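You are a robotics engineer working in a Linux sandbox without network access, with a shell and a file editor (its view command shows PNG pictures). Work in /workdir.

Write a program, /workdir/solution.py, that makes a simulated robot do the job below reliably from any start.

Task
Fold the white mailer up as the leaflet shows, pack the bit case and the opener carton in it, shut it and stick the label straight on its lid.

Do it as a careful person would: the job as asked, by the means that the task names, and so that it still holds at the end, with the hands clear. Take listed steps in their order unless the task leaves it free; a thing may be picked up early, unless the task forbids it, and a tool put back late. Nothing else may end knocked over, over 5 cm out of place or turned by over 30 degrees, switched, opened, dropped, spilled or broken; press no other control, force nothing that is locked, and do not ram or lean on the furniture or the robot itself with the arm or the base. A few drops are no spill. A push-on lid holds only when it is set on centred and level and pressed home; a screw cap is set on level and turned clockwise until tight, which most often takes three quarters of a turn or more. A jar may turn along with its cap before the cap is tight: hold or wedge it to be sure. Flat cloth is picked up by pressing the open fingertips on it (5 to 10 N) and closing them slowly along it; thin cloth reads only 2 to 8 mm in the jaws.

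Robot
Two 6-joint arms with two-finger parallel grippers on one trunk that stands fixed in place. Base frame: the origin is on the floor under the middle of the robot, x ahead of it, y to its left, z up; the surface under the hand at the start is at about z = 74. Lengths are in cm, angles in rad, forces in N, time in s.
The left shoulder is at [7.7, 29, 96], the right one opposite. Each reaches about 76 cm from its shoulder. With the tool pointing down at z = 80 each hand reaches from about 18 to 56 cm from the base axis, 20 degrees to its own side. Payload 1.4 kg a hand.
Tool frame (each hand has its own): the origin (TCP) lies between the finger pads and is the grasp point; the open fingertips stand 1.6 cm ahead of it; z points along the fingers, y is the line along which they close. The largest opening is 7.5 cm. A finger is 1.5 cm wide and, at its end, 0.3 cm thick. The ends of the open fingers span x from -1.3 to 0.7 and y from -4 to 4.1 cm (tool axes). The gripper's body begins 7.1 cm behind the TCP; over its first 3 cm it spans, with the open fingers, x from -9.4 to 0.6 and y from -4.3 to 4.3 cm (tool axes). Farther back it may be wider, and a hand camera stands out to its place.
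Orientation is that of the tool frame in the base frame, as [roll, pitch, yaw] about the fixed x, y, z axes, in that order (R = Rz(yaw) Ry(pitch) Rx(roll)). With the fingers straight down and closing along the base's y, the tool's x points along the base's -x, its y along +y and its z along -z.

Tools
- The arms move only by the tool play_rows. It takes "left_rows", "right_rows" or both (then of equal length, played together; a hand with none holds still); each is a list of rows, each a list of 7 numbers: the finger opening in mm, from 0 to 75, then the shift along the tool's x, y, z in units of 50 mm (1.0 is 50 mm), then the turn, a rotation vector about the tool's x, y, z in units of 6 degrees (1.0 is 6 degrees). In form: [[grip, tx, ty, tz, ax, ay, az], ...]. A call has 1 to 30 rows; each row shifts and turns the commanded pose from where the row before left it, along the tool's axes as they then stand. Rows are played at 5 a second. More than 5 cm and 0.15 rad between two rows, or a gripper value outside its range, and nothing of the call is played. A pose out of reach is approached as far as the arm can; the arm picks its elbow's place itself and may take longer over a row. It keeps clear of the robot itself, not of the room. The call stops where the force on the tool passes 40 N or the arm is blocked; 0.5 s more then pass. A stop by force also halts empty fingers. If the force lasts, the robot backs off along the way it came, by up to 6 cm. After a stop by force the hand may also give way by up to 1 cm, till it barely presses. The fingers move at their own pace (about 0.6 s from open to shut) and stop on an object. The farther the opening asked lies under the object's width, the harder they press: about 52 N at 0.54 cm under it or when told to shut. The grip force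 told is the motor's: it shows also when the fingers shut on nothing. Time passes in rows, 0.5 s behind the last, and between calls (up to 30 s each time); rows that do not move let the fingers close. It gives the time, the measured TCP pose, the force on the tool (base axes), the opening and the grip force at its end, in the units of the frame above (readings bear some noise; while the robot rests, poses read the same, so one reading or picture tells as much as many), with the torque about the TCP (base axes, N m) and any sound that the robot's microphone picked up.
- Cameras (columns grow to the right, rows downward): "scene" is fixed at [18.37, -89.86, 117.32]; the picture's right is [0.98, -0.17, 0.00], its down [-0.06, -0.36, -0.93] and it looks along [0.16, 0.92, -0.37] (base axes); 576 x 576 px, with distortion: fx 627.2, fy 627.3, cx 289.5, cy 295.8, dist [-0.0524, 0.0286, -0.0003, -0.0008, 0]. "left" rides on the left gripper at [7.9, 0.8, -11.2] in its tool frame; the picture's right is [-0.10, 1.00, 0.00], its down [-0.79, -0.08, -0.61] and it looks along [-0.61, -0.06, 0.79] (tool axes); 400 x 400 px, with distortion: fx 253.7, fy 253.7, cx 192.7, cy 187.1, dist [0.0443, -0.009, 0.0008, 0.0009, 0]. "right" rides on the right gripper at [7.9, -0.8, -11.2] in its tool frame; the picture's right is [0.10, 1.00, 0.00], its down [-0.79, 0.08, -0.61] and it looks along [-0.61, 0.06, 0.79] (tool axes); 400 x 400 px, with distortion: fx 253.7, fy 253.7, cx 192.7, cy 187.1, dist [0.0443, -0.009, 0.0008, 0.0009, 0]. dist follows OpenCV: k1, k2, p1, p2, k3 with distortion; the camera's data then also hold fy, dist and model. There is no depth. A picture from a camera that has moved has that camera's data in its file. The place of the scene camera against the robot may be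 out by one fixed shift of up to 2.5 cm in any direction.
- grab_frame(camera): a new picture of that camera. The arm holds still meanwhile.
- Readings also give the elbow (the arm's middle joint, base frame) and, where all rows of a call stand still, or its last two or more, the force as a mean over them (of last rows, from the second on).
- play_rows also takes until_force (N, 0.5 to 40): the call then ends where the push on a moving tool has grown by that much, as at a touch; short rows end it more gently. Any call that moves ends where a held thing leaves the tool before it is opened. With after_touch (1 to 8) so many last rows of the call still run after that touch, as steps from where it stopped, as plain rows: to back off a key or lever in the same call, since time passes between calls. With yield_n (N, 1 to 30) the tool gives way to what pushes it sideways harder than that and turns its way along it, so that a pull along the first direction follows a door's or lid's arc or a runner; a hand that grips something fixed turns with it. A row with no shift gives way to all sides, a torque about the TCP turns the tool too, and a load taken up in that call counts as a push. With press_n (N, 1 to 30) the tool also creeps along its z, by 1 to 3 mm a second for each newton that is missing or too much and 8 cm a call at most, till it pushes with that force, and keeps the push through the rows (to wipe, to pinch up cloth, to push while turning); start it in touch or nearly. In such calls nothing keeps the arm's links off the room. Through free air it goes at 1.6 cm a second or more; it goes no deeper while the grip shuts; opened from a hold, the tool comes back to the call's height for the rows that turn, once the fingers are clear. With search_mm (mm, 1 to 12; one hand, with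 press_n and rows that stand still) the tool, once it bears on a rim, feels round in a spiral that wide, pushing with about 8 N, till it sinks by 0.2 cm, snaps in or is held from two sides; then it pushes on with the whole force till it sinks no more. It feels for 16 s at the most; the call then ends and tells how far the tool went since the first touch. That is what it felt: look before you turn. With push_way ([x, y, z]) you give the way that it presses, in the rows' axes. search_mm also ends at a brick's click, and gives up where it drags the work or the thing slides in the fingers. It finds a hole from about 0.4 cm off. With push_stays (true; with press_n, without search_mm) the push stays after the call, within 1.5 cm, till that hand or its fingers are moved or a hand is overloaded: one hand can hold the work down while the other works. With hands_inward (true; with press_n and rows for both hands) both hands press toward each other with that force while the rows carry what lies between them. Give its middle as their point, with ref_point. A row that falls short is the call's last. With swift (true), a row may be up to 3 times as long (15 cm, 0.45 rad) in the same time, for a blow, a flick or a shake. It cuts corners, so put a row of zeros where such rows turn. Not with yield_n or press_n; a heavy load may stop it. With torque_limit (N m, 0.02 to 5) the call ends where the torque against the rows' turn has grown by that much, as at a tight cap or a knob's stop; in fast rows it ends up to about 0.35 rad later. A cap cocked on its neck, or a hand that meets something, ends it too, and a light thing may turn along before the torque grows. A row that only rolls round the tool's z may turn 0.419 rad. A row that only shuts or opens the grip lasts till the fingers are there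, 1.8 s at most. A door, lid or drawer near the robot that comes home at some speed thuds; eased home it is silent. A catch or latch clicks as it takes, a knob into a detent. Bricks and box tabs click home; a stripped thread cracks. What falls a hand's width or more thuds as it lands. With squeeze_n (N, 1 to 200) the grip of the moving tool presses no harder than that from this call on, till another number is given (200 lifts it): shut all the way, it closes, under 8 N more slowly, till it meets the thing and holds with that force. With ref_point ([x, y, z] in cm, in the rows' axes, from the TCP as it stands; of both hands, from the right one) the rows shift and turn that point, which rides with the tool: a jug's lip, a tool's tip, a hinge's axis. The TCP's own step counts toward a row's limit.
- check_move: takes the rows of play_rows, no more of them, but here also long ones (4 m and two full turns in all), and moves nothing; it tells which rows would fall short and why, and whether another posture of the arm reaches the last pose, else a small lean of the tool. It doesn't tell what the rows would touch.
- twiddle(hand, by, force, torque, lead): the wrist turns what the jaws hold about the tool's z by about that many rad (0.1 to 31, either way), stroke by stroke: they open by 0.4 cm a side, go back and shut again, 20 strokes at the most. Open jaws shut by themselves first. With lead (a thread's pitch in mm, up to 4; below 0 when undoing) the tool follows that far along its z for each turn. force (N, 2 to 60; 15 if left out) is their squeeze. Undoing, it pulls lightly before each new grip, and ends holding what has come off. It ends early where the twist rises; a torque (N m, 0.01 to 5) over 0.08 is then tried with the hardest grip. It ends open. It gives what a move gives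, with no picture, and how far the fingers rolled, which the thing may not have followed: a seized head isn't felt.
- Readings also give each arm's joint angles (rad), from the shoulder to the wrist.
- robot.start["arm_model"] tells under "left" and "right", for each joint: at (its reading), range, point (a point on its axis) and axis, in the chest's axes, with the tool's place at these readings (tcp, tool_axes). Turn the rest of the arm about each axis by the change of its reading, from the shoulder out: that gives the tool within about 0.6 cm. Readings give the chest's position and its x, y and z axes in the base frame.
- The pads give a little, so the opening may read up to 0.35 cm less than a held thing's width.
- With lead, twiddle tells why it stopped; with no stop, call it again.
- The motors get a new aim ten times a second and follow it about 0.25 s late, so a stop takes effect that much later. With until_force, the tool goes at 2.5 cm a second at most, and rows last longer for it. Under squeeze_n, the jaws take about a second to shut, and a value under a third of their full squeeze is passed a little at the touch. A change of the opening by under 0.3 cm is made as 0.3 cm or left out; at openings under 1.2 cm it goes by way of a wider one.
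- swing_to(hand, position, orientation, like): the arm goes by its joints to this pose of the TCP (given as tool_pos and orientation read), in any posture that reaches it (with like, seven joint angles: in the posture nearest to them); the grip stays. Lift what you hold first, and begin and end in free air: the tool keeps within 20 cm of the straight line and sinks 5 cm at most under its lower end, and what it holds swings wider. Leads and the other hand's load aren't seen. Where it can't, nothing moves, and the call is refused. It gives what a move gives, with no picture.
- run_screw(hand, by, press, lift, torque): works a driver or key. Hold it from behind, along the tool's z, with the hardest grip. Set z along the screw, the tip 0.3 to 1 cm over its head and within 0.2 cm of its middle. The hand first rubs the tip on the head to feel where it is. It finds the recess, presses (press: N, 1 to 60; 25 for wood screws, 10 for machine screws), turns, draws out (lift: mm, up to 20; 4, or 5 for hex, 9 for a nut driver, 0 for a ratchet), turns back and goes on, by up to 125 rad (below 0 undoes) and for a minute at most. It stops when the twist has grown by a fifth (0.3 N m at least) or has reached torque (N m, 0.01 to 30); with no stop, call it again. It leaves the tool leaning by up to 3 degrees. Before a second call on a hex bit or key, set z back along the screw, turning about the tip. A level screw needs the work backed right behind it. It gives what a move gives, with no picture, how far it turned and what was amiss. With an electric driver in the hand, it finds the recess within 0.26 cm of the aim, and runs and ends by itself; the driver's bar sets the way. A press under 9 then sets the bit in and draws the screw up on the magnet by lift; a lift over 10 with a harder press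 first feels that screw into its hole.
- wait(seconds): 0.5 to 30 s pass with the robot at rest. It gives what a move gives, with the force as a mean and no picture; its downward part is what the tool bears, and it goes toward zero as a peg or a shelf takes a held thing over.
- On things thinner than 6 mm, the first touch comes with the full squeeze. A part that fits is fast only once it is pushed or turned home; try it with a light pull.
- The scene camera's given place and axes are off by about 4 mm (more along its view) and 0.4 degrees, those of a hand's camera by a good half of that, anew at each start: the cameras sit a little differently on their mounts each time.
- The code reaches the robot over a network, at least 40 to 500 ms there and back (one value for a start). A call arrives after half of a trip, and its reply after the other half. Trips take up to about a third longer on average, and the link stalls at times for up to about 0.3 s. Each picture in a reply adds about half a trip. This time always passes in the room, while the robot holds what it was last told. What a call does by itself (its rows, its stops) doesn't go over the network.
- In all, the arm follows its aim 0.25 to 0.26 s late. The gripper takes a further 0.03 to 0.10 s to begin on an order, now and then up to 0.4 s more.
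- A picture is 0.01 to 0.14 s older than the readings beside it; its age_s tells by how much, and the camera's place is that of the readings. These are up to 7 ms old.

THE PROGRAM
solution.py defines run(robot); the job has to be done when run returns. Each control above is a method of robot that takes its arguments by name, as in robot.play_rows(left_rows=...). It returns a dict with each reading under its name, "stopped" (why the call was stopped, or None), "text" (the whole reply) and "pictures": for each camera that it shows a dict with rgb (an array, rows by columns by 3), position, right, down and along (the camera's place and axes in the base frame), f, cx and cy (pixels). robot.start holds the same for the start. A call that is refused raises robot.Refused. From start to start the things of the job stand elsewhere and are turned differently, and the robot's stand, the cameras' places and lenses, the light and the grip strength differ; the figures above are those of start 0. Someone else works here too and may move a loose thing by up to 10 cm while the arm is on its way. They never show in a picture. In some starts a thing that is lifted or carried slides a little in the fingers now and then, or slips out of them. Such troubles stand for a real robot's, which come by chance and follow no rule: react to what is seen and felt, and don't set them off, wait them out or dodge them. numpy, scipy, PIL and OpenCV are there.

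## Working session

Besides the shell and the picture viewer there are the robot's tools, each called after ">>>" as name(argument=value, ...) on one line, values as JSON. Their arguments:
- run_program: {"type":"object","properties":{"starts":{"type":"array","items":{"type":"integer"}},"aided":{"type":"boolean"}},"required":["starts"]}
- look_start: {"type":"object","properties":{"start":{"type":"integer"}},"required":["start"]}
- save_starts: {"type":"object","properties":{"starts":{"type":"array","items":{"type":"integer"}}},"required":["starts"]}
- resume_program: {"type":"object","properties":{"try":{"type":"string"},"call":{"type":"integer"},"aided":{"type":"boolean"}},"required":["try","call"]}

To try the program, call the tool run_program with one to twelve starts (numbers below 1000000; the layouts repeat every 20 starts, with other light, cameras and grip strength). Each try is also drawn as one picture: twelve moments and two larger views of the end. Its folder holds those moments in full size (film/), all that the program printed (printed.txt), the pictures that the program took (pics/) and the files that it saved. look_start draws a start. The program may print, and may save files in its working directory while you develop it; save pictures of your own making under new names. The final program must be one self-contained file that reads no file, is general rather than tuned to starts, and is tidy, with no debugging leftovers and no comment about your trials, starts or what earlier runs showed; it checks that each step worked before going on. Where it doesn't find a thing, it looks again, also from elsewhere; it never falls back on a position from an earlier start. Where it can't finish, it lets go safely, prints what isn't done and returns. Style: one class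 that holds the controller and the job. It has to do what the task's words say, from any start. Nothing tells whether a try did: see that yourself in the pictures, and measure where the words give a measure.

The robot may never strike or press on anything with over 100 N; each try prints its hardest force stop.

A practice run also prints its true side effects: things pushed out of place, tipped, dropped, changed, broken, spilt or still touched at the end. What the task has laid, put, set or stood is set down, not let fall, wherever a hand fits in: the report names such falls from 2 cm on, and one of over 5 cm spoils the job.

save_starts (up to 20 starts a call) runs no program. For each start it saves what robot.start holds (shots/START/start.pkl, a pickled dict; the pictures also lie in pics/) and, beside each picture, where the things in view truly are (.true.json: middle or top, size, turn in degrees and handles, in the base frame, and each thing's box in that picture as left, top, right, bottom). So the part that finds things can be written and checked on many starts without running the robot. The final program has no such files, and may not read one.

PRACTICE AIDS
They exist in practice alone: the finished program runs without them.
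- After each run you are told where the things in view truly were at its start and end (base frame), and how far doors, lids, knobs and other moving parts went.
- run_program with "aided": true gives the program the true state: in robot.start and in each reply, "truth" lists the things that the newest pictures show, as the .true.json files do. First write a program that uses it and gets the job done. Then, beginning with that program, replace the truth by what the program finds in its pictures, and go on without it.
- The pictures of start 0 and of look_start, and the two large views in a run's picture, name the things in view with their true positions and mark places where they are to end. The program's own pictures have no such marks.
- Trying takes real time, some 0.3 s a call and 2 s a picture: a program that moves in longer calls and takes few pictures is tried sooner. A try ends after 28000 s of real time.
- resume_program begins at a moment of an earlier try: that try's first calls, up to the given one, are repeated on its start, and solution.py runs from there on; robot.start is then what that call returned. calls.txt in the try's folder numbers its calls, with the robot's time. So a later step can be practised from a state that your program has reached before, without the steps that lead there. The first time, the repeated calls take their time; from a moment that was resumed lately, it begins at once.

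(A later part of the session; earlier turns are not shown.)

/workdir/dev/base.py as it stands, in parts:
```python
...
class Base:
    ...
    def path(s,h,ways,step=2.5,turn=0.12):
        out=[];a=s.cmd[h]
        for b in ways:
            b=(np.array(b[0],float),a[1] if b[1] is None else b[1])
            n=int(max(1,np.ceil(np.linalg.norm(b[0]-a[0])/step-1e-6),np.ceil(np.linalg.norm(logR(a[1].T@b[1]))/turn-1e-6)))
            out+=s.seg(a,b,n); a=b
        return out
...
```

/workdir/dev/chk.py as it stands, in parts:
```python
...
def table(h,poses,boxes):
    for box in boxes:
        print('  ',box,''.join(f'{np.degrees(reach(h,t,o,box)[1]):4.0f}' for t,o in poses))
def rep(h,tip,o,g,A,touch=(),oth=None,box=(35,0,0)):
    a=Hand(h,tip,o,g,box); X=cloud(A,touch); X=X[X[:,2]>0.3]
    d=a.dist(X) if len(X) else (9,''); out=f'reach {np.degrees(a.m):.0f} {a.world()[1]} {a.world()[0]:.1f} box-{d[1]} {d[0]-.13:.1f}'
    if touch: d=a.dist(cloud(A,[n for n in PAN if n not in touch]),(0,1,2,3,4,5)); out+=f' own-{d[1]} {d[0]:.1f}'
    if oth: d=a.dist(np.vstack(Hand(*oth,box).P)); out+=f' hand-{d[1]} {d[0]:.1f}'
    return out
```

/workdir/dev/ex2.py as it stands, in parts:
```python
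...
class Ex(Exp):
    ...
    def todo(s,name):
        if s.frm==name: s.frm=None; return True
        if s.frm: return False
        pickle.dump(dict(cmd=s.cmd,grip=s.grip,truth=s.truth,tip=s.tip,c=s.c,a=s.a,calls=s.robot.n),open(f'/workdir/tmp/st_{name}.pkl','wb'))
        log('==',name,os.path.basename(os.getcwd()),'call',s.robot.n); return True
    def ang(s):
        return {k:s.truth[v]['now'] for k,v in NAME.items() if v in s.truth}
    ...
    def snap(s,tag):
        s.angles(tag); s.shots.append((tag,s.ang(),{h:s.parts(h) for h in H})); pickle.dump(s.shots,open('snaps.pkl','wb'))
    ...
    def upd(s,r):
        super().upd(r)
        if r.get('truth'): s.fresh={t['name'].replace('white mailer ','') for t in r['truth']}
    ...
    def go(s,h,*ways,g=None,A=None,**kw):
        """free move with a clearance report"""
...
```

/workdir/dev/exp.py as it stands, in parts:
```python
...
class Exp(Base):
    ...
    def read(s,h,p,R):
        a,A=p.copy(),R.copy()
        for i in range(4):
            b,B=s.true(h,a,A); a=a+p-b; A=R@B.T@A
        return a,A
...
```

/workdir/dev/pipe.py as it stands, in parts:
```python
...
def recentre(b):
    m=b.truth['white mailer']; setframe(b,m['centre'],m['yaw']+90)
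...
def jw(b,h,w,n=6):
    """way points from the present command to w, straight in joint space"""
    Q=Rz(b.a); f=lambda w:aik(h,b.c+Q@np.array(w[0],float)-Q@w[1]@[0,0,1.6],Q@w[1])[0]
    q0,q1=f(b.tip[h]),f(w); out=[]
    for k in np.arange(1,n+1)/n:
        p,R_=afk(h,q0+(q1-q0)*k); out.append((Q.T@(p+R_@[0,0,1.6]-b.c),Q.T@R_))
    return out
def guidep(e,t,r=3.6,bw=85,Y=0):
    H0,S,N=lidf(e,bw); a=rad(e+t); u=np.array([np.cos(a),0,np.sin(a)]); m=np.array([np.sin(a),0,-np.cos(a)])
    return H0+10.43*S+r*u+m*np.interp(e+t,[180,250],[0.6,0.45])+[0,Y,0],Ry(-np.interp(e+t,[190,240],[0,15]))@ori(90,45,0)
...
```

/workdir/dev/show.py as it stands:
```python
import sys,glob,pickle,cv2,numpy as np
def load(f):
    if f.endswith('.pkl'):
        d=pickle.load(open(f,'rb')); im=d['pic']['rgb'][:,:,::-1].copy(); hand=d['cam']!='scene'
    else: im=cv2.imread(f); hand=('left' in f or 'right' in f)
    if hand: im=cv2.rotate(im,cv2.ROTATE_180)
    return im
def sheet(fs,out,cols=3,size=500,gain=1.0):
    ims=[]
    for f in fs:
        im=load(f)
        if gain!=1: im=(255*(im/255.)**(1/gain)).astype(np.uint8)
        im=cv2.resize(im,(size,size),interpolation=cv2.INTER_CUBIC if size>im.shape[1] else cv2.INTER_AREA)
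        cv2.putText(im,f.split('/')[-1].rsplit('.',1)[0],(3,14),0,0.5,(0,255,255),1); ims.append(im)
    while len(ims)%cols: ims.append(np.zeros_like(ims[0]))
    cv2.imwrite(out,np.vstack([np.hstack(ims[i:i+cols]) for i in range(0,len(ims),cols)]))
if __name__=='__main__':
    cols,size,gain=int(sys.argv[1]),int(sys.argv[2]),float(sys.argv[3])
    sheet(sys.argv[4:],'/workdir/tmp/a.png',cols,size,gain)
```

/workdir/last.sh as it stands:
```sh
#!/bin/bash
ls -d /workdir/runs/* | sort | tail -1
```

```bash
cd /workdir; sed -n 224,270p dev/pipe.py; cat dev/bm.py; cat dev/hm.py; cat dev/kin.py
```

```text
    return np.array([5.4,Y,0.13+dz])+6.32*c(w)+r*c(l),o,[0,0,-F]
def stepE3(b,top=157,N=28,back=45):
    P=lambda w,l=None,F=0:lid2(b,w,w if l is None else l,F)
    Q=lambda a,F=0:(P(a)[0],P(a-12)[1],[0,0,-F])
    b.mv(L,Q(92)); setframe(b,(36,-1),0); b.mv(L,Q(92),step=1.5); b.snap('carried'); recentre(b)
    for a in (100,110,120,130,139): b.mv(L,Q(a-5,8),Q(a,8),step=1.5); b.snap(str(a))
    o=backp(0)[1]; recentre(b)
    b.go(R,([3,-14,14],o),backp(138,off=4)[:2],g=0)
    b.mv(R,backp(138),backp(142,12),step=1); b.snap('touch')
    b.two({L:[P(top,top-20)],R:[backp(149,20),backp(top,N)]},step=0.5); b.snap('press')
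    b.upd(b.robot.wait(seconds=3)); b.angles('held')
    b.mv(L,*[P(top-3,top-a) for a in (30,40,back+5)],step=1); b.snap('bent'); b.pic('scene')
    b.upd(b.robot.wait(seconds=3)); b.angles('held')
    b.mv(L,P(top-3,top-30)); b.snap('eased')
    b.two({L:[P(139,115,8)],R:[backp(149,14),backp(141,8)]},step=0.5); b.snap('back')
    b.mv(R,backp(138,off=4),([3,-14,14],o),([-4,-26,16],ori(30,15,0)),free=True)
    b.mv(L,*[P(a,max(a-24,78),4) for a in np.linspace(134,96,8)],step=2); b.snap('94')
    b.mv(L,P(96,78),g=50); b.snap('free')
K=np.array([(0,11.6,10.3,112,-22),(15,11.5,9,105,-18),(30,11.5,8,92,-14),(45,11.8,7,78,-10),(60,12.3,6.6,60,-4),(75,12.5,6.5,45,0),(140,12.5,6.5,45,0)])
def stepB2(b):
    o=ori(22,0,-68); F=lambda p,o=o:b.fin(p,o,1,75)
    b.mv(L,([17,15,8],None),(F([15.5,16,5]),o),(F([15.5,15,1.5]),o),g=75,free=True)
    oh=ori(60,40,0)
    b.go(R,(b.tip[R][0]+[-2,0,4],None),([-3,-5,6],oh),([-3,-5,2],oh),g=50); b.mv(R,([-3,-5,0.4],oh),([-3,-5,0.4],oh,[0,0,-25]),step=0.7)
    b.mv(L,(F([15.5,15,0.3]),o),(F([17,10.3,0.3]),o),step=0.7); b.snap('under')
    b.mv(L,*[lidp(b,*KK(a)) for a in np.linspace(6,66,11)],step=2); b.snap('up')
    b.mv(L,*[lidp(b,*KK(a)) for a in (75,85,96)],step=2); b.snap('96')
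    for g in (50,25,0): b.mv(L,lidp(b,*KK(96),g=g),g=g)
    b.snap('pinch'); b.mv(L,lidp(b,*KK(98),g=0,F=7))
    b.mv(R,([-3,-5,1.5],oh),([-5,-11,8],oh),([-4,-26,16],ori(30,15,0)),free=True); b.snap('left')
def lid2(b,w,l,F=0,dz=0,r=6.2,Y=6.5,p=45):
    o=Ry(90-l)@ori(-90,p,0); c=lambda a:np.array([np.cos(rad(a)),0,np.sin(rad(a))])
    return np.array([5.4,Y,0.13+dz])+6.32*c(w)+r*c(l),o,[0,0,-F]
def stepE3(b,top=157,N=28,back=45):
    P=lambda w,l=None,F=0:lid2(b,w,w if l is None else l,F)
    for a in (110,120,130,137): b.mv(L,P(a-5,F=7),P(a,F=7),step=1.5); b.snap(str(a))
    o=backp(0)[1]; recentre(b)
    b.go(R,([3,-14,14],o),backp(136,off=4)[:2],g=0)
    b.mv(R,backp(136),backp(141,12),step=1); b.snap('touch')
    b.two({L:[P(top,top-22)],R:[backp(149,20),backp(top,N)]},step=0.5); b.snap('press')
    b.upd(b.robot.wait(seconds=3)); b.angles('held')
    b.mv(L,*[P(top-3,top-a) for a in (30,40,back+5)],step=1); b.snap('bent'); b.pic('scene')
    b.upd(b.robot.wait(seconds=3)); b.angles('held')
    b.mv(L,P(top-3,top-30)); b.snap('eased')
    b.two({L:[P(139,115,7)],R:[backp(149,14),backp(141,8)]},step=0.5); b.snap('back')
    b.mv(R,backp(138,off=4),([3,-14,14],o),([-4,-26,16],ori(30,15,0)),free=True)
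    b.mv(L,*[P(a,a-24,4) for a in np.linspace(134,96,8)],step=2); b.snap('94')
from hm import *
def sym(p): return p+[(x,-y) for x,y in p[::-1]]
PAN={'base':(None,None,None,sym([(-5.4,9.33),(5.4,9.33)])),
 'front':('base',(-5.4,0),(0,1),sym([(-11.6,9.0),(-5.4,9.0)])),
 'back':('base',(5.4,0),(0,-1),sym([(5.4,9.0),(11.72,9.0)])),
 'lid':('back',(11.72,0),(0,-1),sym([(11.72,8.15),(22.15,8.15)])),
 'tuck':('lid',(22.15,0),(0,-1),sym([(22.15,7.75),(25.6,7.75),(26.7,7.45),(27.55,6.6),(27.85,5.5)]))}
for n,s in (('L',1),('R',-1)):
    m=lambda p:[(x,s*y) for x,y in p]
    PAN[n+'fear']=('front',(0,s*9.0),(s,0),m([(-11.45,9),(-11.35,11.3),(-9.95,13.75),(-6.1,13.75),(-5.75,13.4),(-5.75,9)]))
    PAN[n+'bear']=('back',(0,s*9.0),(s,0),m([(11.55,9),(11.4,11.4),(9.95,13.75),(6.1,13.75),(5.75,13.4),(5.75,9)]))
    PAN[n+'wing']=('lid',(0,s*8.15),(s,0),m([(12.05,8.15),(12.05,9.0),(12.35,9.9),(13.1,11.0),(14.4,12.2),(16.5,13.5),(19.6,13.5),(21.55,8.15)]))
    PAN[n+'outer']=('base',(0,s*9.33),(s,0),m([(-5.55,9.33),(-5.55,15.65),(5.55,15.65),(5.55,9.33)]))
    PAN[n+'top']=(n+'outer',(0,s*15.65),(s,0),m([(-5.2,15.65),(-5.2,16.32),(5.2,16.32),(5.2,15.65)]))
    PAN[n+'inner']=(n+'top',(0,s*16.32),(s,0),m([(-5.2,16.32),(-4.85,22.25),(4.85,22.25),(5.2,16.32)]))
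NAME={'front':'front wall','back':'back wall','lid':'lid','tuck':'tuck flap'}
for n,w in (('L','left '),('R','right ')):
    NAME.update({n+'fear':w+'front ear',n+'bear':w+'back ear',n+'wing':w+'lid wing',n+'outer':w+'outer wall',n+'top':w+'wall top',n+'inner':w+'inner wall'})
def frames(A):
    F={}
    for n,(par,o,ax,_) in PAN.items():
        if par is None: F[n]=(np.eye(3),np.zeros(3)); continue
        Q=axrot(np.array([*ax,0.]),np.radians(A.get(n,0))); o=np.array([*o,0.13]); R,t=F[par]
        F[n]=(R@Q,R@(o-Q@o)+t)
    return F
def pt(A,n,p):
    R,t=frames(A)[n]; return R@np.array(p,float)+t
def panels(A):
    F=frames(A)
    return {n:np.array([(x,y,z) for x,y in PAN[n][3] for z in (0,0.26)])@F[n][0].T+F[n][1] for n in PAN}
def _dense(poly):
    P=np.array(poly,float);out=[]
    for a,b in zip(P,np.roll(P,-1,0)):
        k=int(np.linalg.norm(b-a)/0.3)+1; out+=[a+(b-a)*i/k for i in range(k)]
    g=np.mgrid[-12:28:0.4,-23:23:0.4].reshape(2,-1).T
    out+=[q for q in g if cv2.pointPolygonTest(P.astype(np.float32),(float(q[0]),float(q[1])),False)>0]
    return np.c_[out,np.full(len(out),0.13)]
DENSE={n:_dense(PAN[n][3]) for n in PAN}
PN=['tip','mid','fin','tip','mid','fin','body','j6','stalk','cam','j5','brk','j4','fore']
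def clear(parts,A,lim=0.6):
    F=frames(A); out={}
    E=[ConvexHull(a).equations for a in parts]
    for n in PAN:
        P=DENSE[n]@F[n][0].T+F[n][1]
        d=[((P@e[:,:3].T+e[:,3]).max(1)).min()-0.13 for e in E]; i=int(np.argmin(d))
        if d[i]<lim: out[n]=(PN[i],round(d[i],1))
    return out
def hh(p1,p2):
    best=(9,)
    for A,B,sw in ((p1,p2,0),(p2,p1,1)):
        for i,a in enumerate(A):
            e=ConvexHull(a).equations
            for j,b in enumerate(B):
                P=np.concatenate([b*(1-t)+np.roll(b,k,0)*t for t in (0,.33,.66) for k in (1,2,4,len(b)//2)])
                d=(P@e[:,:3].T+e[:,3]).max(1).min()
                if d<best[0]: best=(round(d,1),)+((PN[j],PN[i]) if sw else (PN[i],PN[j]))
    return best
def render(objs,views=((-90,0),(180,0),(180,90),(140,30)),k=8,size=440,centre=(2,0,9)):
    """objs: (points,colour); view: azimuth of the eye, elevation"""
    ims=[]
    for az,el in views:
        e=Rz(az)@Ry(-el)@EX; r=Rz(az)@EY; u=np.cross(e,r)
        im=np.full((size,size,3),255,np.uint8); zb=np.full((size,size),-1e9)
        for P,col in objs:
            Q=np.c_[size/2+(P-centre)@r*k,size/2-(P-centre)@u*k,(P-centre)@e*k]; Hh=ConvexHull(Q)
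            for tri,eq in zip(Hh.simplices,Hh.equations):
                if eq[2]<1e-3: continue
                m=np.zeros((size,size),np.uint8); cv2.fillConvexPoly(m,np.round(Q[tri,:2]*8).astype(np.int32),1,shift=3)
                y,x=np.nonzero(m); z=np.clip(-(eq[0]*x+eq[1]*y+eq[3])/eq[2],Q[tri,2].min(),Q[tri,2].max()); w=z>zb[y,x]
                zb[y[w],x[w]]=z[w]; im[y[w],x[w]]=np.array(col)*(0.45+0.55*abs(eq[:3]@[-.35,-.45,.82]))
        ims.append(im)
    return np.hstack(ims)
import numpy as np,cv2
from vis import *
from scipy.spatial import ConvexHull
def boxp(x,y,z): return np.array([[a,b,c] for a in x for b in y for c in z],float)
def cyl(c,r,ax,l0,l1,n=12):
    a=np.eye(3)[ax];u=np.eye(3)[(ax+1)%3];v=np.eye(3)[(ax+2)%3]
    return np.array([np.array(c)+a*l+r*(u*np.cos(t)+v*np.sin(t)) for l in (l0,l1) for t in np.arange(n)*2*np.pi/n])
def hand(h,p,R,g=7.5):
    """convex parts in the base frame; p is the TCP"""
    s=SG[h]; parts=[]
    for k in (1,-1):
        y=g/2
        parts.append([(x,k*(y+t),z) for x,z,T in [(0.6,1.6,.3),(-0.6,1.6,.3),(0.6,-0.7,.5),(-2.4,-0.7,.5)] for t in (0,T)])
        parts.append([(x,k*(y+t),z) for x,z,T in [(0.6,-0.7,.5),(-2.4,-0.7,.5),(0.6,-5.5,2),(-4.6,-3.3,.6),(-4.6,-5.5,2)] for t in (0,T)])
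        parts.append([(x,k*(y+t),z) for x,z,T in [(-4.6,-3.3,.6),(-9.4,-5.5,.6),(0.6,-5.5,2),(0.6,-7.1,2),(-9.4,-7.1,2)] for t in (0,T)])
    parts.append(boxp((-9.0,0.4),(-4.3,4.3),(-7.1,-9.3)))
    parts.append(cyl((-4.4,0,0),2.9,2,-9.3,-18.6))
    parts.append(boxp((-1.5,7.0),(s*0.8-.4,s*0.8+.4),(-11.0,-12.2)))
    parts.append(boxp((6.9,9.5),(s*0.8-1.1,s*0.8+1.1),(-10.4,-13.0)))
    out=[np.array(a,float)@R.T+p for a in parts]
    q,_=aik(h,p,R); _,_,P,A=afk(h,q,True)
    R4=np.c_[A[4]*s,A[3],np.cross(A[4]*s,A[3])]; W=P[4]
    out.append(cyl((0,0,0),2.9,0,3.3,8.3)@R4.T+W)
    out.append(boxp((-3.5,5),(-2.5,2.5),(1,6))@R4.T+W)
    out.append(cyl((0,0,7.4),3.2,1,-3.5,3.5)@R4.T+W)
    d=P[3]-P[2]; d/=np.linalg.norm(d); F=np.c_[d,A[3],np.cross(d,A[3])]
    out.append(boxp((0,25),(-3,3),(-2.5,3.5))@F.T+P[2])
    return out
def wire(im,P,parts,col,k=1):
    for a in parts:
        uv=proj(P,a)*k+(k-1)/2
        cv2.polylines(im,[cv2.convexHull(uv.astype(np.int32))],True,col,1)
if __name__=='__main__':
    import pickle
    from base import pose
    ims=[]
    for s in (0,2,13):
        st=pickle.load(open(f'/workdir/shots/{s}/start.pkl','rb')); P=st['pictures']['scene']; k=3
        im=cv2.resize((255*(P['rgb'][:,:,::-1]/255.)**0.6).astype(np.uint8),None,fx=k,fy=k,interpolation=cv2.INTER_CUBIC)
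        p,R=pose(st,'right'); wire(im,P,hand('right',p,R),(0,255,0),k)
        c=(proj(P,p+[0,0,12])*k).astype(int); im=cv2.copyMakeBorder(im,500,500,500,500,0)
        ims.append(im[c[1]+50:c[1]+950,c[0]+180:c[0]+820])
    cv2.imwrite('/workdir/tmp/a.png',np.hstack(ims))
import numpy as np
from scipy.spatial.transform import Rotation as Rot
def rv(v): return Rot.from_rotvec(v).as_matrix()
def logR(R): return Rot.from_matrix(R).as_rotvec()
def Rx(d): return rv([np.radians(d),0,0])
def Ry(d): return rv([0,np.radians(d),0])
def Rz(d): return rv([0,0,np.radians(d)])
DOWN=np.diag([-1.,1,-1])
IDX=[0,1,3,4,5,6]
def axrot(a,t):
    K=np.array([[0,-a[2],a[1]],[a[2],0,-a[0]],[-a[1],a[0],0]])
    return np.eye(3)+np.sin(t)*K+(1-np.cos(t))*K@K
class Arm:
    def __init__(s,m,chest=(0,0,96.)):
        s.at=np.array(m['at'])[IDX]; s.rng=np.array(m['range'])[IDX]
        s.pt=np.array(m['point'])[IDX]+chest; s.ax=np.array(m['axis'])[IDX]
        s.ax/=np.linalg.norm(s.ax,axis=1)[:,None]
        s.tcp=np.array(m['tcp'])+chest
        u,_,v=np.linalg.svd(np.array(m['tool_axes']).T); s.R=u@v
    def fk(s,q,full=False):
        R=np.eye(3); t=np.zeros(3); P=[];A=[]
        for i in range(6):
            P.append(R@s.pt[i]+t); A.append(R@s.ax[i])
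            Q=axrot(s.ax[i],q[i]-s.at[i])
            t=t+R@(s.pt[i]-Q@s.pt[i]); R=R@Q
        p=R@s.tcp+t
        if full: return p,R@s.R,np.array(P),np.array(A)
        return p,R@s.R
    def jac(s,q):
        p,R,P,A=s.fk(q,True)
        return p,R,np.vstack([np.cross(A,p-P).T,A.T])
    def ik(s,p,R,q0=None,it=60):
        q=np.array(s.at if q0 is None else q0,float)
        W=np.array([1,1,1,20,20,20.])
        for i in range(it):
            pp,RR,J=s.jac(q)
            e=np.r_[p-pp,logR(R@RR.T)]*W
            if np.linalg.norm(e)<1e-3: break
            J=J*W[:,None]
            d=np.linalg.solve(J.T@J+0.5*np.eye(6),J.T@e)
            d*=min(1,0.4/np.abs(d).max())
            q=q+d
        return q,np.linalg.norm(e),np.minimum(q-s.rng[:,0],s.rng[:,1]-q)
SG={'left':1,'right':-1}
LIM=np.array([[-2.583,3.019],[-1.536,2.059],[0.035,3.054],[-1.536,1.536],[0.035,3.107],[-2.059,2.059]])
EX,EY,EZ=np.eye(3)
def afk(h,q,full=False):
    s=SG[h]; B=np.array([6,30.*s,96]); R1=axrot(EZ,-s*q[0]); S=B+R1@[2.,0,0]
    R2=R1@axrot(EY,q[1]); E=S+R2@[0,0,26.4]
    R3=R2@axrot(EY,q[2]-np.pi/2); F=E+R3@[24.5,0,6.]
    R4=R3@axrot(EY,q[3]-np.pi/2); W=F+R4@[0,0,-7.4]
    R5=R4@axrot(EX,s*(q[4]-np.pi/2)); R=R5@axrot(EZ,s*q[5])@DOWN
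    p=W+R@[4.405,0,16.63]
    if full: return p,R,np.array([B,S,E,F,W,W]),np.array([-s*EZ,R1[:,1],R1[:,1],R1[:,1],s*R4[:,0],s*R5[:,2]])
    return p,R
def aik(h,p,R):
    s=SG[h]; W=p-R@[4.405,0,16.63]-[6,30.*s,96]; th=np.arctan2(W[1],W[0])
    M=axrot(EZ,-th)@R@DOWN
    psi=np.arctan2(M[0,2],M[2,2]); a5=np.arcsin(np.clip(-M[1,2],-1,1)); a6=np.arctan2(M[1,0],M[1,1])
    r=np.hypot(W[0],W[1])-2+7.4*np.sin(psi); z=W[2]+7.4*np.cos(psi)
    L2=np.hypot(24.5,6); d=np.hypot(r,z); c=(d*d-26.4**2-L2*L2)/(2*26.4*L2)
    b=np.arccos(np.clip(c,-1,1))
    q2=np.arctan2(r,z)-np.arctan2(L2*np.sin(b),26.4+L2*np.cos(b))
    q3=b-np.arctan2(24.5,6)+np.pi/2
    q=np.array([-s*th,q2,q3,psi-q2-q3+np.pi,s*a5+np.pi/2,s*a6])
    m=min(np.minimum(q-LIM[:,0],LIM[:,1]-q).min(),b-0.25 if c<1 else -0.25-(c-1))
    return q,m
```

```bash
cd /workdir; cat dev/chk.py dev/plan.py sheet.sh dev/snaps.py; grep -v ' tip \[' runs/089_start11/log.txt | cut -c1-220; grep -v ' tip \[' runs/087_start11/log.txt | cut -c1-220
```

```text
from plan import *
rad=np.radians
def reach(h,tip,o,box):
    Q=Rz(box[2]); R_=Q@o; p=np.array([box[0],box[1],74.])+Q@np.array(tip,float)-R_@[0,0,1.6]
    return aik(h,p,R_)
def fin(p,R_,side,g): return np.array(p,float)-R_@[0,side*g/20,0]
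def table(h,poses,boxes):
    for box in boxes:
        print('  ',box,''.join(f'{np.degrees(reach(h,t,o,box)[1]):4.0f}' for t,o in poses))
def rep(h,tip,o,g,A,touch=(),oth=None,box=(35,0,0)):
    a=Hand(h,tip,o,g,box); X=cloud(A,touch); X=X[X[:,2]>0.3]
    d=a.dist(X) if len(X) else (9,''); out=f'reach {np.degrees(a.m):.0f} {a.world()[1]} {a.world()[0]:.1f} box-{d[1]} {d[0]-.13:.1f}'
    if touch: d=a.dist(cloud(A,[n for n in PAN if n not in touch]),(0,1,2,3,4,5)); out+=f' own-{d[1]} {d[0]:.1f}'
    if oth: d=a.dist(np.vstack(Hand(*oth,box).P)); out+=f' hand-{d[1]} {d[0]:.1f}'
    return out
from bm import *
from base import ori
import itertools,functools
np.set_printoptions(suppress=True,precision=1,linewidth=200)
def surf(a,d=1.2):
    Hh=ConvexHull(a); out=[]
    for t in Hh.simplices:
        A,B,C=a[t]; n=int(max(np.linalg.norm(B-A),np.linalg.norm(C-A),np.linalg.norm(C-B))/d)+1
        out+=[A+(B-A)*i/n+(C-A)*j/n for i in range(n+1) for j in range(n+1-i)]
    out=np.array(out); _,k=np.unique(np.round(out/d*1.3),axis=0,return_index=True)
    return np.vstack([a,out[k]])
def eqs(a): return np.unique(ConvexHull(a).equations.round(4),axis=0)
@functools.lru_cache(None)
def local(h,g):
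    R=DOWN; p=np.array([30,20.*SG[h],85]); P=hand(h,p,R,g/10); q=aik(h,p,R)[0]; Fr=fr(h,q,p,R)
    L=[(a-Fr[k][1])@Fr[k][0] for a,k in zip(P,KK)]
    return [eqs(a) for a in L],[surf(a) for a in L]
KK=[0]*10+[1,1,1,2]
def fr(h,q,p,R):
    _,_,P,A=afk(h,q,True); s=SG[h]
    d=P[3]-P[2]; d/=np.linalg.norm(d)
    return [(R,p),(np.c_[A[4]*s,A[3],np.cross(A[4]*s,A[3])],P[4]),(np.c_[d,A[3],np.cross(d,A[3])],P[2])]
class Hand:
    def __init__(s,h,tip,o,g,box):
        Q=Rz(box[2]); s.c=np.array([box[0],box[1],74.]); s.Q=Q; R=Q@o; p=s.c+Q@np.array(tip,float)-R@[0,0,1.6]
        s.q,s.m=aik(h,p,R); s.E,s.S=local(h,g); s.F=[(Q.T@a,Q.T@(b-s.c)) for a,b in fr(h,s.q,p,R)]
        s.P=[a@s.F[k][0].T+s.F[k][1] for a,k in zip(s.S,KK)]
    def dist(s,X,skip=()):
        Y=[(X-t)@R for R,t in s.F]
        return min(((Y[k]@e[:,:3].T+e[:,3]).max(1).min(),PN[i]) for i,(e,k) in enumerate(zip(s.E,KK)) if i not in skip)
    def world(s,feeder=None):
        B=np.vstack([s.P[i] for i in range(6,14)]); W=np.vstack(s.P[:13])@s.Q.T+s.c
        out=[(np.maximum(16-0+0*W[:,0],0).max()*0+np.maximum(W[:,0]-16,W[:,2]-86.5).min()+0.8,'plate'),(B[:,2].min(),'table')]
        A=np.vstack(s.P)
        if feeder is not None: out.append((np.maximum(np.maximum(A[:,1]-feeder[1],feeder[0]-A[:,0]),A[:,2]-7.5).min(),'feeder'))
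        return min(out)
def cloud(A,skip=()):
    F=frames(A); return np.vstack([DENSE[n][::2]@F[n][0].T+F[n][1] for n in PAN if n not in skip])
BOXES=[(35,-9,0),(35,4,0)]
def rate(h,cases,o,g=0,boxes=BOXES,feeder=None,cap=9):
    """cases: (tip,A,touched panels,other hand (h,tip,o,g) or None)"""
    out=[]
    for box in boxes:
        for tip,A,touch,oth in cases:
            a=Hand(h,tip,o,g,box); out.append((a.m*10,'reach'))
            if a.m<0: return out[-1]
            out.append(a.world(feeder))
            if out[-1][0]<cap-9: return out[-1]
            key=(tuple(A.items()),touch)
            if key not in CL: CL[key]=(cloud(A,touch),cloud(A,[n for n in PAN if n not in touch]) if touch else None)
            X,T=CL[key]; d=a.dist(X[X[:,2]>0.3]) if (X[:,2]>0.3).any() else (9,''); out.append((d[0]-0.13,'box-'+d[1]))
            if T is not None: d=a.dist(T,(0,1,3,4)); out.append((d[0]+0.5,'own-'+d[1]))
            if oth:
                k=(oth[0],tuple(oth[1]),oth[2].tobytes(),oth[3],box)
                if k not in CL: CL[k]=np.vstack(Hand(*oth,box).P)
                d=a.dist(CL[k]); out.append((d[0]-1,'hand-'+d[1]))
    return min(out)
CL={}
def search(h,cases,Y=range(-150,151,30),P=range(-30,46,15),Rr=range(-60,61,15),n=6,**kw):
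    res=[]
    for y,p,r in itertools.product(Y,P,Rr):
        res.append((*rate(h,cases,ori(y,p,r),**kw),(y,p,r)))
    res.sort(key=lambda t:-t[0])
    print('  '.join(f'{t[2]} {t[0]:.1f} {t[1]};' for t in res[:n])); return res
def draw(items,f='/workdir/tmp/a.png',box=(35,-3,0)):
    rows=[]
    for A,hs in items:
        ob=[(p,(235,235,235)) for p in panels(A).values()]
        for h,tip,o,g in hs:
            Q=Rz(box[2]); c=np.array([box[0],box[1],74.]); R=Q@o
            ob+=[((a-c)@Q,(80,160,255) if h=='left' else (255,170,90)) for a in hand(h,c+Q@np.array(tip,float)-R@[0,0,1.6],R,g/10)]
        rows.append(render(ob,k=6,size=340))
    cv2.imwrite(f,np.vstack(rows))
L,R='left','right'
#!/bin/bash
# sheet.sh [snap indices]
cd /workdir; d=$(./last.sh); python3 dev/show.py 5 360 1.3 $d/p*.pkl
if [ $# -gt 0 ]; then python3 dev/snaps.py $d "$@" | sed 's/np.float64//g'; python3 -c "
import cv2,numpy as np
a=cv2.imread('tmp/a.png');b=cv2.imread('tmp/b.png');w=max(a.shape[1],b.shape[1])
cv2.imwrite('tmp/a.png',np.vstack([cv2.copyMakeBorder(i,0,0,0,w-i.shape[1],0) for i in (a,b)]))"; fi
import sys,pickle; sys.path.insert(0,'/workdir/dev')
from bm import *
S=pickle.load(open(sys.argv[1]+'/snaps.pkl','rb')); sel=[int(a) for a in sys.argv[2:]] or range(len(S))
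rows=[]
for i in sel:
    tag,A,Hn=S[i]
    print(i,tag,{h:clear(p,A) for h,p in Hn.items()},hh(Hn['left'],Hn['right']))
    im=render([(p,(235,235,235)) for p in panels(A).values()]+[(p,(80,160,255)) for p in Hn['left']]+[(p,(255,170,90)) for p in Hn['right']],k=6.5,size=360)
    cv2.putText(im,f'{i} {tag}',(3,14),0,0.5,(0,0,0),1); rows.append(im)
cv2.imwrite('/workdir/tmp/b.png',np.vstack(rows))
    135 front=87 back=87 lid=18 tuck=58 Lwing=98 Rwing=92 | box [0.  0.  0.1] 0 0
   near {'lid': (-1.1, 'body', array([ 8., -1.,  2.])), 'Lwing': (-0.4, 'body', array([8., 1., 4.])), 'back': (-0.1, 'mid', array([ 8., -1.,  2.])), 'tuck': (0.0, 'body', array([ 8., -1.,  2.]))}
    backed front=87 back=89 lid=13 tuck=65 Lwing=98 Rwing=92 | box [-1.1 -0.4  0.1] 6 0
    106 front=87 back=89 lid=14 tuck=80 Lwing=98 Rwing=92 | box [-1.3 -0.4  0.1] 7 0
    151 front=87 back=89 lid=15 tuck=91 Lwing=98 Rwing=92 | box [-1.3 -0.4  0.1] 7 0
    159 front=87 back=89 lid=21 tuck=103 Lwing=98 Rwing=92 | box [-1.2 -0.4  0.1] 8 0
    off front=87 back=89 lid=27 tuck=86 Lwing=98 Rwing=92 | box [-1.2 -0.4  0.1] 8 0
    over front=87 back=89 lid=10 tuck=80 Lwing=98 Rwing=92 | box [-1.3 -0.8  0.1] 13 0
    down front=87 back=89 lid=11 tuck=113 Lwing=98 Rwing=92 | box [-1.1 -0.7  0.9] 13 8
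    pressed front=87 back=89 lid=20 tuck=112 Lwing=98 Rwing=92 | box [ 1.  -0.7  0.1] 18 0
    rel front=87 back=89 lid=14 tuck=65 Lwing=98 Rwing=92 | box [ 1.9 -0.   0.1] 17 0
    later front=87 back=89 lid=14 tuck=65 Lwing=98 Rwing=92 | box [ 1.9 -0.   0.1] 17 0
== shut5 089_start11 call 207
    ready front=87? back=84? lid=-28? tuck=57? Lwing=62 Rwing=66 | box [0.  0.  0.1] 0 0
    in front=87? back=84? lid=-34 tuck=57 Lwing=115 Rwing=119 | box [0.  0.  0.2] 0 0
    sq front=87? back=84? lid=-34 tuck=57 Lwing=126 Rwing=126 | box [0.1 0.1 0.1] 0 0
    sq front=87? back=84 lid=-29 tuck=57 Lwing=148 Rwing=140 | box [0.3 0.4 0.1] 0 0
    sq front=87? back=84 lid=-29 tuck=57 Lwing=161 Rwing=156 | box [0.2 0.6 0.1] 0 0
    fwd front=87? back=84? lid=-2 tuck=57 Lwing=163 Rwing=156 | box [0.1 0.5 0.1] 0 0
    fwd front=87? back=84? lid=22 tuck=57? Lwing=162 Rwing=162 | box [-0.2  0.4  0.1] 0 0
    fwd front=87? back=84? lid=43 tuck=57? Lwing=167 Rwing=161 | box [-0.2  0.5  0.2] 0 0
    rel front=87? back=84? lid=43? tuck=57? Lwing=98 Rwing=92 | box [-0.1  0.6  0.1] 1 0
== wings5 087_start11 call 188
!!! reach left -0.3109947274638061 [ -12.7   27.   110.8   59.1   13.9 -135.8]
[435.9] left cmd [41.8  5.3 87.4] err [-0.4 14.7  0.9] rot [-27.3 -29.7  -5.9] F [0.0, -0.4, -2.1] open 0.0 ['left hand out of reach: row 3 (row 3: joint 6 at its end (1 is at the shoulder); short by 1.0 cm and 0.0 rad)'
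```

```bash
cd /workdir; cat > tmp/t.py <<'E'
import sys; sys.path.insert(0,'/workdir/dev')
from chk import *
A=dict(front=87,back=84,lid=18,tuck=58,Lwing=98,Rwing=92,**{k+n:90 for k in 'LR' for n in ('fear','bear','outer','top','inner')})
for o,g,tip in ((Ry(20)@ori(-90,45,0),0,(6.4,0,2.5)),(Ry(25)@ori(-90,45,0),0,(6.4,0,2.5)),(Ry(25)@ori(-90,55,0),0,(6.4,0,3)),(ori(0,-25,0),75,(6.8,0,2)),(ori(0,-20,-30),75,(6.8,0,3)),(ori(20,-20,-30),75,(6.8,0,3)),(ori(-45,0,-30),75,(6.8,0,3)),(ori(-135,30,0),0,(6.4,0,3)),(ori(-120,40,0),0,(6.4,0,3))):
    print([rep(L,tip,o,g,{**A,'lid':l},('back',),None,(36,0,0)) for l in (18,50)])
E
python3 tmp/t.py
```

```text
['reach 40 table 3.5 box-body -0.7 own-body 1.8', 'reach 40 table 3.5 box-mid -0.0 own-body 1.8']
['reach 38 table 3.3 box-body -0.2 own-body 1.9', 'reach 38 table 3.3 box-mid 0.3 own-body 1.9']
['reach 30 table 1.4 box-body -0.6 own-body 1.3', 'reach 30 table 1.4 box-mid -0.0 own-body 1.3']
['reach -43 table 6.1 box-cam -0.1 own-body 5.0', 'reach -43 table 6.1 box-mid 1.8 own-body 5.0']
['reach 19 table 5.0 box-cam -0.8 own-body 1.9', 'reach 19 table 5.0 box-fin 1.0 own-body 1.9']
['reach 52 table 5.0 box-fin -1.1 own-body 1.2', 'reach 52 table 5.0 box-fin -1.0 own-body 1.2']
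['reach -19 table 8.4 box-mid -0.6 own-body 4.1', 'reach -19 table 8.4 box-mid -0.3 own-body 4.1']
['reach 14 table 8.6 box-body -1.2 own-body 2.9', 'reach 14 table 8.6 box-mid -0.3 own-body 2.9']
['reach 27 table 6.1 box-body -1.2 own-body 2.2', 'reach 27 table 6.1 box-mid -0.3 own-body 2.2']
```

```bash
cd /workdir; cat >> dev/pipe.py <<'E'
def stepShut(b):
    b.pic('scene'); recentre(b); A=b.ang(); e=A['back']+A['lid']; t=A['tuck']; o=Ry(28)@ori(-90,45,0); b.snap('start')
    p,q=guidep(e,t)
    b.go(L,*jw(b,L,([12,16,9],o)),([10,3,4],o),g=0)
    b.go(R,*jw(b,R,(p+[0,-14,1],q)),(p+[0,-4,2],q),g=0)
    b.mv(R,(p+[0,0,0.7],q),*[guidep(x,t+(x-e)*0.25) for x in np.linspace(e,135,6)],step=1); b.pic('scene'); b.snap('135'); t=t+(135-e)*0.25
    b.mv(L,([7.5,0,2.5],o),([6.3,0,2.5],o),step=0.7); b.snap('backed')
    b.mv(R,*[guidep(135+(x-t)*0.15,x) for x in np.linspace(t,106,6)],step=0.7); b.pic('scene'); b.snap('106')
    b.mv(R,guidep(146,106),guidep(151,105),step=0.5); b.snap('151')
    b.mv(R,guidep(156,103),guidep(159,101),step=0.5); b.pic('scene'); b.snap('159')
    b.todo('in5')
    b.mv(R,(b.tip[R][0]+[-1.5,0,0.3],None),step=0.5); b.snap('off')
    q=ori(90,35,0); b.mv(R,([-6.5,0,13],q),([-3,0,12.5],q),free=True); b.snap('over')
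    b.mv(R,([-3,0,10],q),([-3.5,0,7],q),step=0.7); b.snap('down'); b.mv(R,([-3.5,0,6.9],q,[0,0,-15])); b.snap('pressed'); b.upd(b.robot.wait(seconds=6))
    b.mv(R,([-3.5,0,7],q),([-3.5,0,12],q),step=0.7); b.snap('rel'); b.upd(b.robot.wait(seconds=3)); b.pic('scene'); b.snap('later')
E
```

```text
(no output)
```

>>> resume_program(try="087_start11", call=188, aided=true)

```text
start 11: the program crashed; ended at 438 s after 2 calls; force stops 0; side effects: none; picture: runs/090_start11/film.png
truly, at the start (base frame, cm): white mailer middle [37.8, 2.7, 74.1], turned -87.0 degrees; bit case middle [37.4, 34.9, 74.9], turned -164.0 degrees; white mailer inside top [38.2, 2.7, 74.3], turned -87.0 degrees; opener carton middle [54.1, 35.6, 74.9], turned -175.0 degrees; label middle [50.2, -30.5, 81.5], turned -74.0 degrees; white mailer left inner wall middle [36.9, 22.1, 74.1], turned to 0.0 degrees (shut 90.0, open 0.0); white mailer left wall top middle [37.0, 18.6, 74.1], turned to 0.0 degrees (shut 90.0, open 0.0); white mailer left outer wall middle [37.2, 15.1, 74.1], turned to -0.0 degrees (shut 90.0, open 0.0); white mailer left front ear middle [28.8, 13.6, 74.1], turned to -0.0 degrees (shut 90.0, open 0.0); white mailer left back ear middle [45.6, 14.4, 74.1], turned to 0.0 degrees (shut 90.0, open 0.0); white mailer left lid wing middle [54.2, 14.0, 74.1], turned to 0.0 degrees (shut 90.0, open 0.0); white mailer front wall middle [29.3, 2.3, 74.1], turned to 0.0 degrees (shut 90.0, open 0.0); white mailer back wall middle [46.3, 3.1, 74.1], turned to -0.0 degrees (shut 90.0, open 0.0); label feeder middle [54.3, -29.3, 77.7], turned -74.0 degrees; white mailer right inner wall middle [38.7, -16.7, 74.1], turned to 0.0 degrees (shut 90.0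, open 0.0); white mailer lid middle [54.7, 3.5, 74.1], turned to -0.0 degrees (shut 90.0, open 0.0)
truly, at the end (base frame, cm): white mailer middle [36.5, 0.2, 74.1], turned -89.0 degrees; opener carton middle [36.3, 0.5, 77.1], turned 95.0 degrees; label middle [50.2, -30.5, 81.5], turned -74.0 degrees; white mailer right lid wing middle [38.8, -7.9, 84.9], turned to 92.5 degrees (shut 90.0, open 0.0); white mailer right wall top middle [36.7, -8.8, 80.5], turned to 81.5 degrees (shut 90.0, open 0.0); white mailer right outer wall middle [36.7, -9.2, 77.3], turned to 89.6 degrees (shut 90.0, open 0.0); white mailer right back ear middle [39.9, -8.8, 77.3], turned to 89.5 degrees (shut 90.0, open 0.0); white mailer right inner wall middle [36.7, -8.5, 77.5], turned to 97.8 degrees (shut 90.0, open 0.0); white mailer left back ear middle [39.5, 9.3, 77.3], turned to 89.5 degrees (shut 90.0, open 0.0); white mailer left lid wing middle [38.5, 8.1, 84.9], turned to 98.0 degrees (shut 90.0, open 0.0); white mailer left wall top middle [36.3, 9.2, 80.5], turned to 80.3 degrees (shut 90.0, open 0.0); white mailer lid middle [40.9, 0.3, 85.5], turned to 18.0 degrees (shut 90.0, open 0.0); white mailer left outer wall middle [36.3, 9.5, 77.3], turned to 89.6 degrees (shut 90.0, open 0.0); white mailer left inner wall middle [36.3, 8.8, 77.5], turned to 99.0 degrees (shut 90.0, open 0.0); white mailer tuck flap middle [36.8, 0.2, 91.4], turned to 57.4 degrees (shut 90.0, open 0.0); white mailer back wall middle [42.1, 0.3, 77.3], turned to 87.0 degrees (shut 90.0, open 0.0)
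truly, parts that move: white mailer left inner wall turns from 90 (shut) to 0 (open) degrees: 0 at the start, 0 to 99 on the way, 99 at the end; white mailer left wall top turns from 90 (shut) to 0 (open) degrees: 0 at the start, 0 to 80.3 on the way, 80.3 at the end; white mailer left outer wall turns from 90 (shut) to 0 (open) degrees: -0 at the start, -0 to 89.6 on the way, 89.6 at the end; white mailer left front ear turns from 90 (shut) to 0 (open) degrees: -0 at the start, -0 to -0 on the way, -0 at the end; white mailer left back ear turns from 90 (shut) to 0 (open) degrees: 0 at the start, 0 to 89.5 on the way, 89.5 at the end; white mailer left lid wing turns from 90 (shut) to 0 (open) degrees: 0 at the start, 0 to 98 on the way, 98 at the end; white mailer front wall turns from 90 (shut) to 0 (open) degrees: 0 at the start, 0 to 0 on the way, 0 at the end; white mailer back wall turns from 90 (shut) to 0 (open) degrees: -0 at the start, -0 to 87 on the way, 87 at the end
Traceback (most recent call last):
  File "solution.py", line 5, in run
    b.todo('wings5'); stepShut(b)
                      ~~~~~~~~^^^
  File "/workdir/dev/pipe.py", line 478, in stepShut
    b.go(L,*jw(b,L,([12,16,9],o)),([10,3,4],o),g=0)
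    ~~~~^^^^^^^^^^^^^^^^^^^^^^^^^^^^^^^^^^^^^^^^^^^
  File "/workdir/dev/ex2.py", line 86, in go
    return s.mv(h,*ways,g=g,free=True,**kw)
           ~~~~^^^^^^^^^^^^^^^^^^^^^^^^^^^^
  File "/workdir/dev/exp.py", line 53, in mv
    if not ok and not s.lenient: raise Halt()
                                 ^^^^^^^^^^^^
exp.Halt
```

```bash
cd /workdir; cat $(./last.sh)/log.txt | cut -c1-200; ./sheet.sh
```

```text
    start front=87? back=87 lid=18 tuck=57 Lwing=98 Rwing=92 | box [0.  0.  0.1] 0 0
!!! reach left -0.3914127383035675 [  3.4  81.2  13.8 110.4  41.6 -83.5]
[438.1] left cmd [46.8  4.9 79.6] err [ 3.2 12.4  3.9] rot [-4.  -8.   1.9] F [1.4, -0.7, 0.2] open 0.0 ['left hand out of reach: row 12 (row 12: joint 4 at its end (1 is at the shoulder); short by 0.
[438.1] left tip [13.5 15.3  8. ] err [0. 0. 0.] [0. 0. 0.] F [ 1. -1.  0.] 0.0
```

```bash
cd /workdir; python3 - <<'E'
s=open('dev/pipe.py').read()
s=s.replace("b.go(L,*jw(b,L,([12,16,9],o)),([10,3,4],o),g=0)","b.go(L,*jw(b,L,([12,14,9],ori(-90,45,0))),([12,6,6],Ry(10)@ori(-90,45,0)),([10,1,4],o),g=0)")
open('dev/pipe.py','w').write(s)
E
cat > tmp/t.py <<'E'
import sys; sys.path.insert(0,'/workdir/dev')
from chk import *
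table(L,[([12,14,9],ori(-90,45,0)),([12,6,6],Ry(10)@ori(-90,45,0)),([10,1,4],Ry(28)@ori(-90,45,0)),([6.3,0,2.5],Ry(28)@ori(-90,45,0))],[(36.5,0,1),(38,2,0)])
E
python3 tmp/t.py
```

```text
   (36.5, 0, 1)   41  42  15  36
   (38, 2, 0)   36  35  -6  27
```

>>> resume_program(try="087_start11", call=188, aided=true)

```text
start 11: the program ran to its end; ended at 478 s after 19 calls; force stops 0; side effects: swap box back is still touched; picture: runs/091_start11/film.png
truly, at the start (base frame, cm): white mailer middle [37.8, 2.7, 74.1], turned -87.0 degrees; bit case middle [37.4, 34.9, 74.9], turned -164.0 degrees; white mailer inside top [38.2, 2.7, 74.3], turned -87.0 degrees; opener carton middle [54.1, 35.6, 74.9], turned -175.0 degrees; label middle [50.2, -30.5, 81.5], turned -74.0 degrees; white mailer left inner wall middle [36.9, 22.1, 74.1], turned to 0.0 degrees (shut 90.0, open 0.0); white mailer left wall top middle [37.0, 18.6, 74.1], turned to 0.0 degrees (shut 90.0, open 0.0); white mailer left outer wall middle [37.2, 15.1, 74.1], turned to -0.0 degrees (shut 90.0, open 0.0); white mailer left front ear middle [28.8, 13.6, 74.1], turned to -0.0 degrees (shut 90.0, open 0.0); white mailer left back ear middle [45.6, 14.4, 74.1], turned to 0.0 degrees (shut 90.0, open 0.0); white mailer left lid wing middle [54.2, 14.0, 74.1], turned to 0.0 degrees (shut 90.0, open 0.0); white mailer front wall middle [29.3, 2.3, 74.1], turned to 0.0 degrees (shut 90.0, open 0.0); white mailer back wall middle [46.3, 3.1, 74.1], turned to -0.0 degrees (shut 90.0, open 0.0); label feeder middle [54.3, -29.3, 77.7], turned -74.0 degrees; white mailer right inner wall middle [38.7, -16.7, 74.1], turned to 0.0 degrees (shut 90.0, open 0.0); white mailer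 lid middle [54.7, 3.5, 74.1], turned to -0.0 degrees (shut 90.0, open 0.0)
truly, at the end (base frame, cm): white mailer middle [37.2, -0.6, 74.1], turned -82.0 degrees; bit case middle [37.0, -0.4, 75.2], turned 97.0 degrees; white mailer inside top [37.6, -0.6, 74.3], turned -82.0 degrees; opener carton middle [37.0, -0.3, 77.1], turned 101.0 degrees; label middle [50.2, -30.5, 81.5], turned -74.0 degrees; white mailer back wall middle [42.7, 0.2, 77.3], turned to 86.9 degrees (shut 90.0, open 0.0); white mailer tuck flap middle [38.3, -0.5, 91.3], turned to 68.7 degrees (shut 90.0, open 0.0); white mailer left back ear middle [39.1, 8.8, 77.3], turned to 89.5 degrees (shut 90.0, open 0.0); white mailer lid middle [42.0, 0.1, 85.6], turned to 13.6 degrees (shut 90.0, open 0.0); white mailer left inner wall middle [36.0, 7.9, 77.5], turned to 99.0 degrees (shut 90.0, open 0.0); white mailer front wall middle [31.7, -1.4, 77.3], turned to 86.8 degrees (shut 90.0, open 0.0); white mailer left lid wing middle [38.6, 7.5, 85.2], turned to 97.8 degrees (shut 90.0, open 0.0); white mailer left outer wall middle [35.9, 8.6, 77.3], turned to 89.6 degrees (shut 90.0, open 0.0); white mailer left wall top middle [35.9, 8.3, 80.5], turned to 80.3 degrees (shut 90.0, open 0.0); white mailer right lid wing middle [40.9, -8.3, 85.2], turned to 92.4 degrees (shut 90.0, open 0.0); white mailer right inner wall middle [38.5, -9.2, 77.5], turned to 97.7 degrees (shut 90.0, open 0.0)
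truly, parts that move: white mailer left inner wall turns from 90 (shut) to 0 (open) degrees: 0 at the start, 0 to 99 on the way, 99 at the end; white mailer left wall top turns from 90 (shut) to 0 (open) degrees: 0 at the start, 0 to 80.3 on the way, 80.3 at the end; white mailer left outer wall turns from 90 (shut) to 0 (open) degrees: -0 at the start, -0 to 89.6 on the way, 89.6 at the end; white mailer left front ear turns from 90 (shut) to 0 (open) degrees: -0 at the start, -0 to -0 on the way, -0 at the end; white mailer left back ear turns from 90 (shut) to 0 (open) degrees: 0 at the start, 0 to 89.5 on the way, 89.5 at the end; white mailer left lid wing turns from 90 (shut) to 0 (open) degrees: 0 at the start, 0 to 98 on the way, 97.8 at the end; white mailer front wall turns from 90 (shut) to 0 (open) degrees: 0 at the start, 0 to 86.8 on the way, 86.8 at the end; white mailer back wall turns from 90 (shut) to 0 (open) degrees: -0 at the start, -0 to 87 on the way, 86.9 at the end
```

```bash
cd /workdir; cat $(./last.sh)/log.txt | cut -c1-200; ./sheet.sh
```

```text
    start front=87? back=87 lid=18 tuck=57 Lwing=98 Rwing=92 | box [0.  0.  0.1] 0 0
[439.5] left tip [10.2  1.3  4. ] err [0.2 0.3 0. ] [ 0. -0.  0.] F [-8.  1.  1.] 0.0
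[443.9] right tip [ 0.2 -3.9 20.3] err [0.2 0.1 0.1] [0. 0. 0.] F [-3. -2. -1.] 0.0
[447.8] right tip [-4.9 -0.  13.1] err [ 0.1 -0.  -0. ] [-0.  1. -0.] F [2. 1. 0.] 0.0
    135 front=87 back=87 lid=17 tuck=62 Lwing=98 Rwing=92 | box [0.  0.  0.1] 0 0
[450.3] left tip [ 6.3 -0.   2.2] err [-0.  -0.  -0.3] [ 0. -0. -0.] F [ 6. -0. -1.] 0.0
    backed front=87 back=87 lid=17 tuck=62 Lwing=98 Rwing=92 | box [0.  0.  0.1] 0 0
[452.9] right tip [-3.8  0.1  9.8] err [ 0.2  0.1 -0.1] [ 0.  1. -0.] F [-1. -2.  2.] 0.0
    106 front=87 back=87 lid=16 tuck=76 Lwing=98 Rwing=92 | box [0.  0.  0.1] 0 0
[454.8] right tip [-4.4  0.1  8.2] err [0.1 0.1 0.1] [ 0. -0.  0.] F [3. 1. 2.] 0.0
    151 front=87 back=87 lid=19 tuck=88 Lwing=98 Rwing=92 | box [0.  0.  0.1] 0 0
[456.3] right tip [-4.6  0.1  6.8] err [0.2 0.1 0.1] [ 0. -0.  0.] F [-0. -0.  4.] 0.0
    159 front=87 back=87 lid=23 tuck=98 Lwing=98 Rwing=92 | box [0.  0.  0.1] 0 0
== in5 091_start11 call 199
[458.2] right tip [-6.1  0.1  6.9] err [ 0.3  0.1 -0.1] [-0. -0. -0.] F [ 2.  1. -0.] 0.0
    off front=87 back=87 lid=30 tuck=83 Lwing=98 Rwing=92 | box [0.  0.  0.1] 0 0
[459.9] right tip [-3.1  0.  12.4] err [-0.1  0.  -0.1] [-0.  1. -1.] F [-5. -2.  1.] 0.0
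    over front=87 back=87 lid=9 tuck=76 Lwing=98 Rwing=92 | box [0.  0.  0.1] 1 0
[462.4] right tip [-3.5 -0.   7.2] err [-0.  -0.   0.2] [ 0.  0. -0.] F [-0.  0.  4.] 0.0
    down front=87 back=87 lid=18 tuck=114 Lwing=98 Rwing=92 | box [ 0.2 -0.1  0.2] 1 0
[463.9] right tip [-4.1 -1.5  5.6] err [-0.6 -1.5 -1.3] [-4.  1. -1.] F [-1.  2.  4.] 0.0
    pressed front=87 back=87 lid=28 tuck=116 Lwing=98? Rwing=92 | box [ 0.7 -0.8  0.1] 7 0
[473.6] right tip [-3.2 -0.1 11.8] err [ 0.3 -0.1 -0.2] [-0. -0. -0.] F [ 0.  1. -2.] 0.0
    rel front=87 back=87 lid=14 tuck=69 Lwing=98 Rwing=92 | box [ 0.7 -0.8  0.1] 7 0
    later front=87 back=87 lid=14 tuck=69 Lwing=98 Rwing=92 | box [ 0.7 -0.8  0.1] 7 0
== shut5 091_start11 call 207
```

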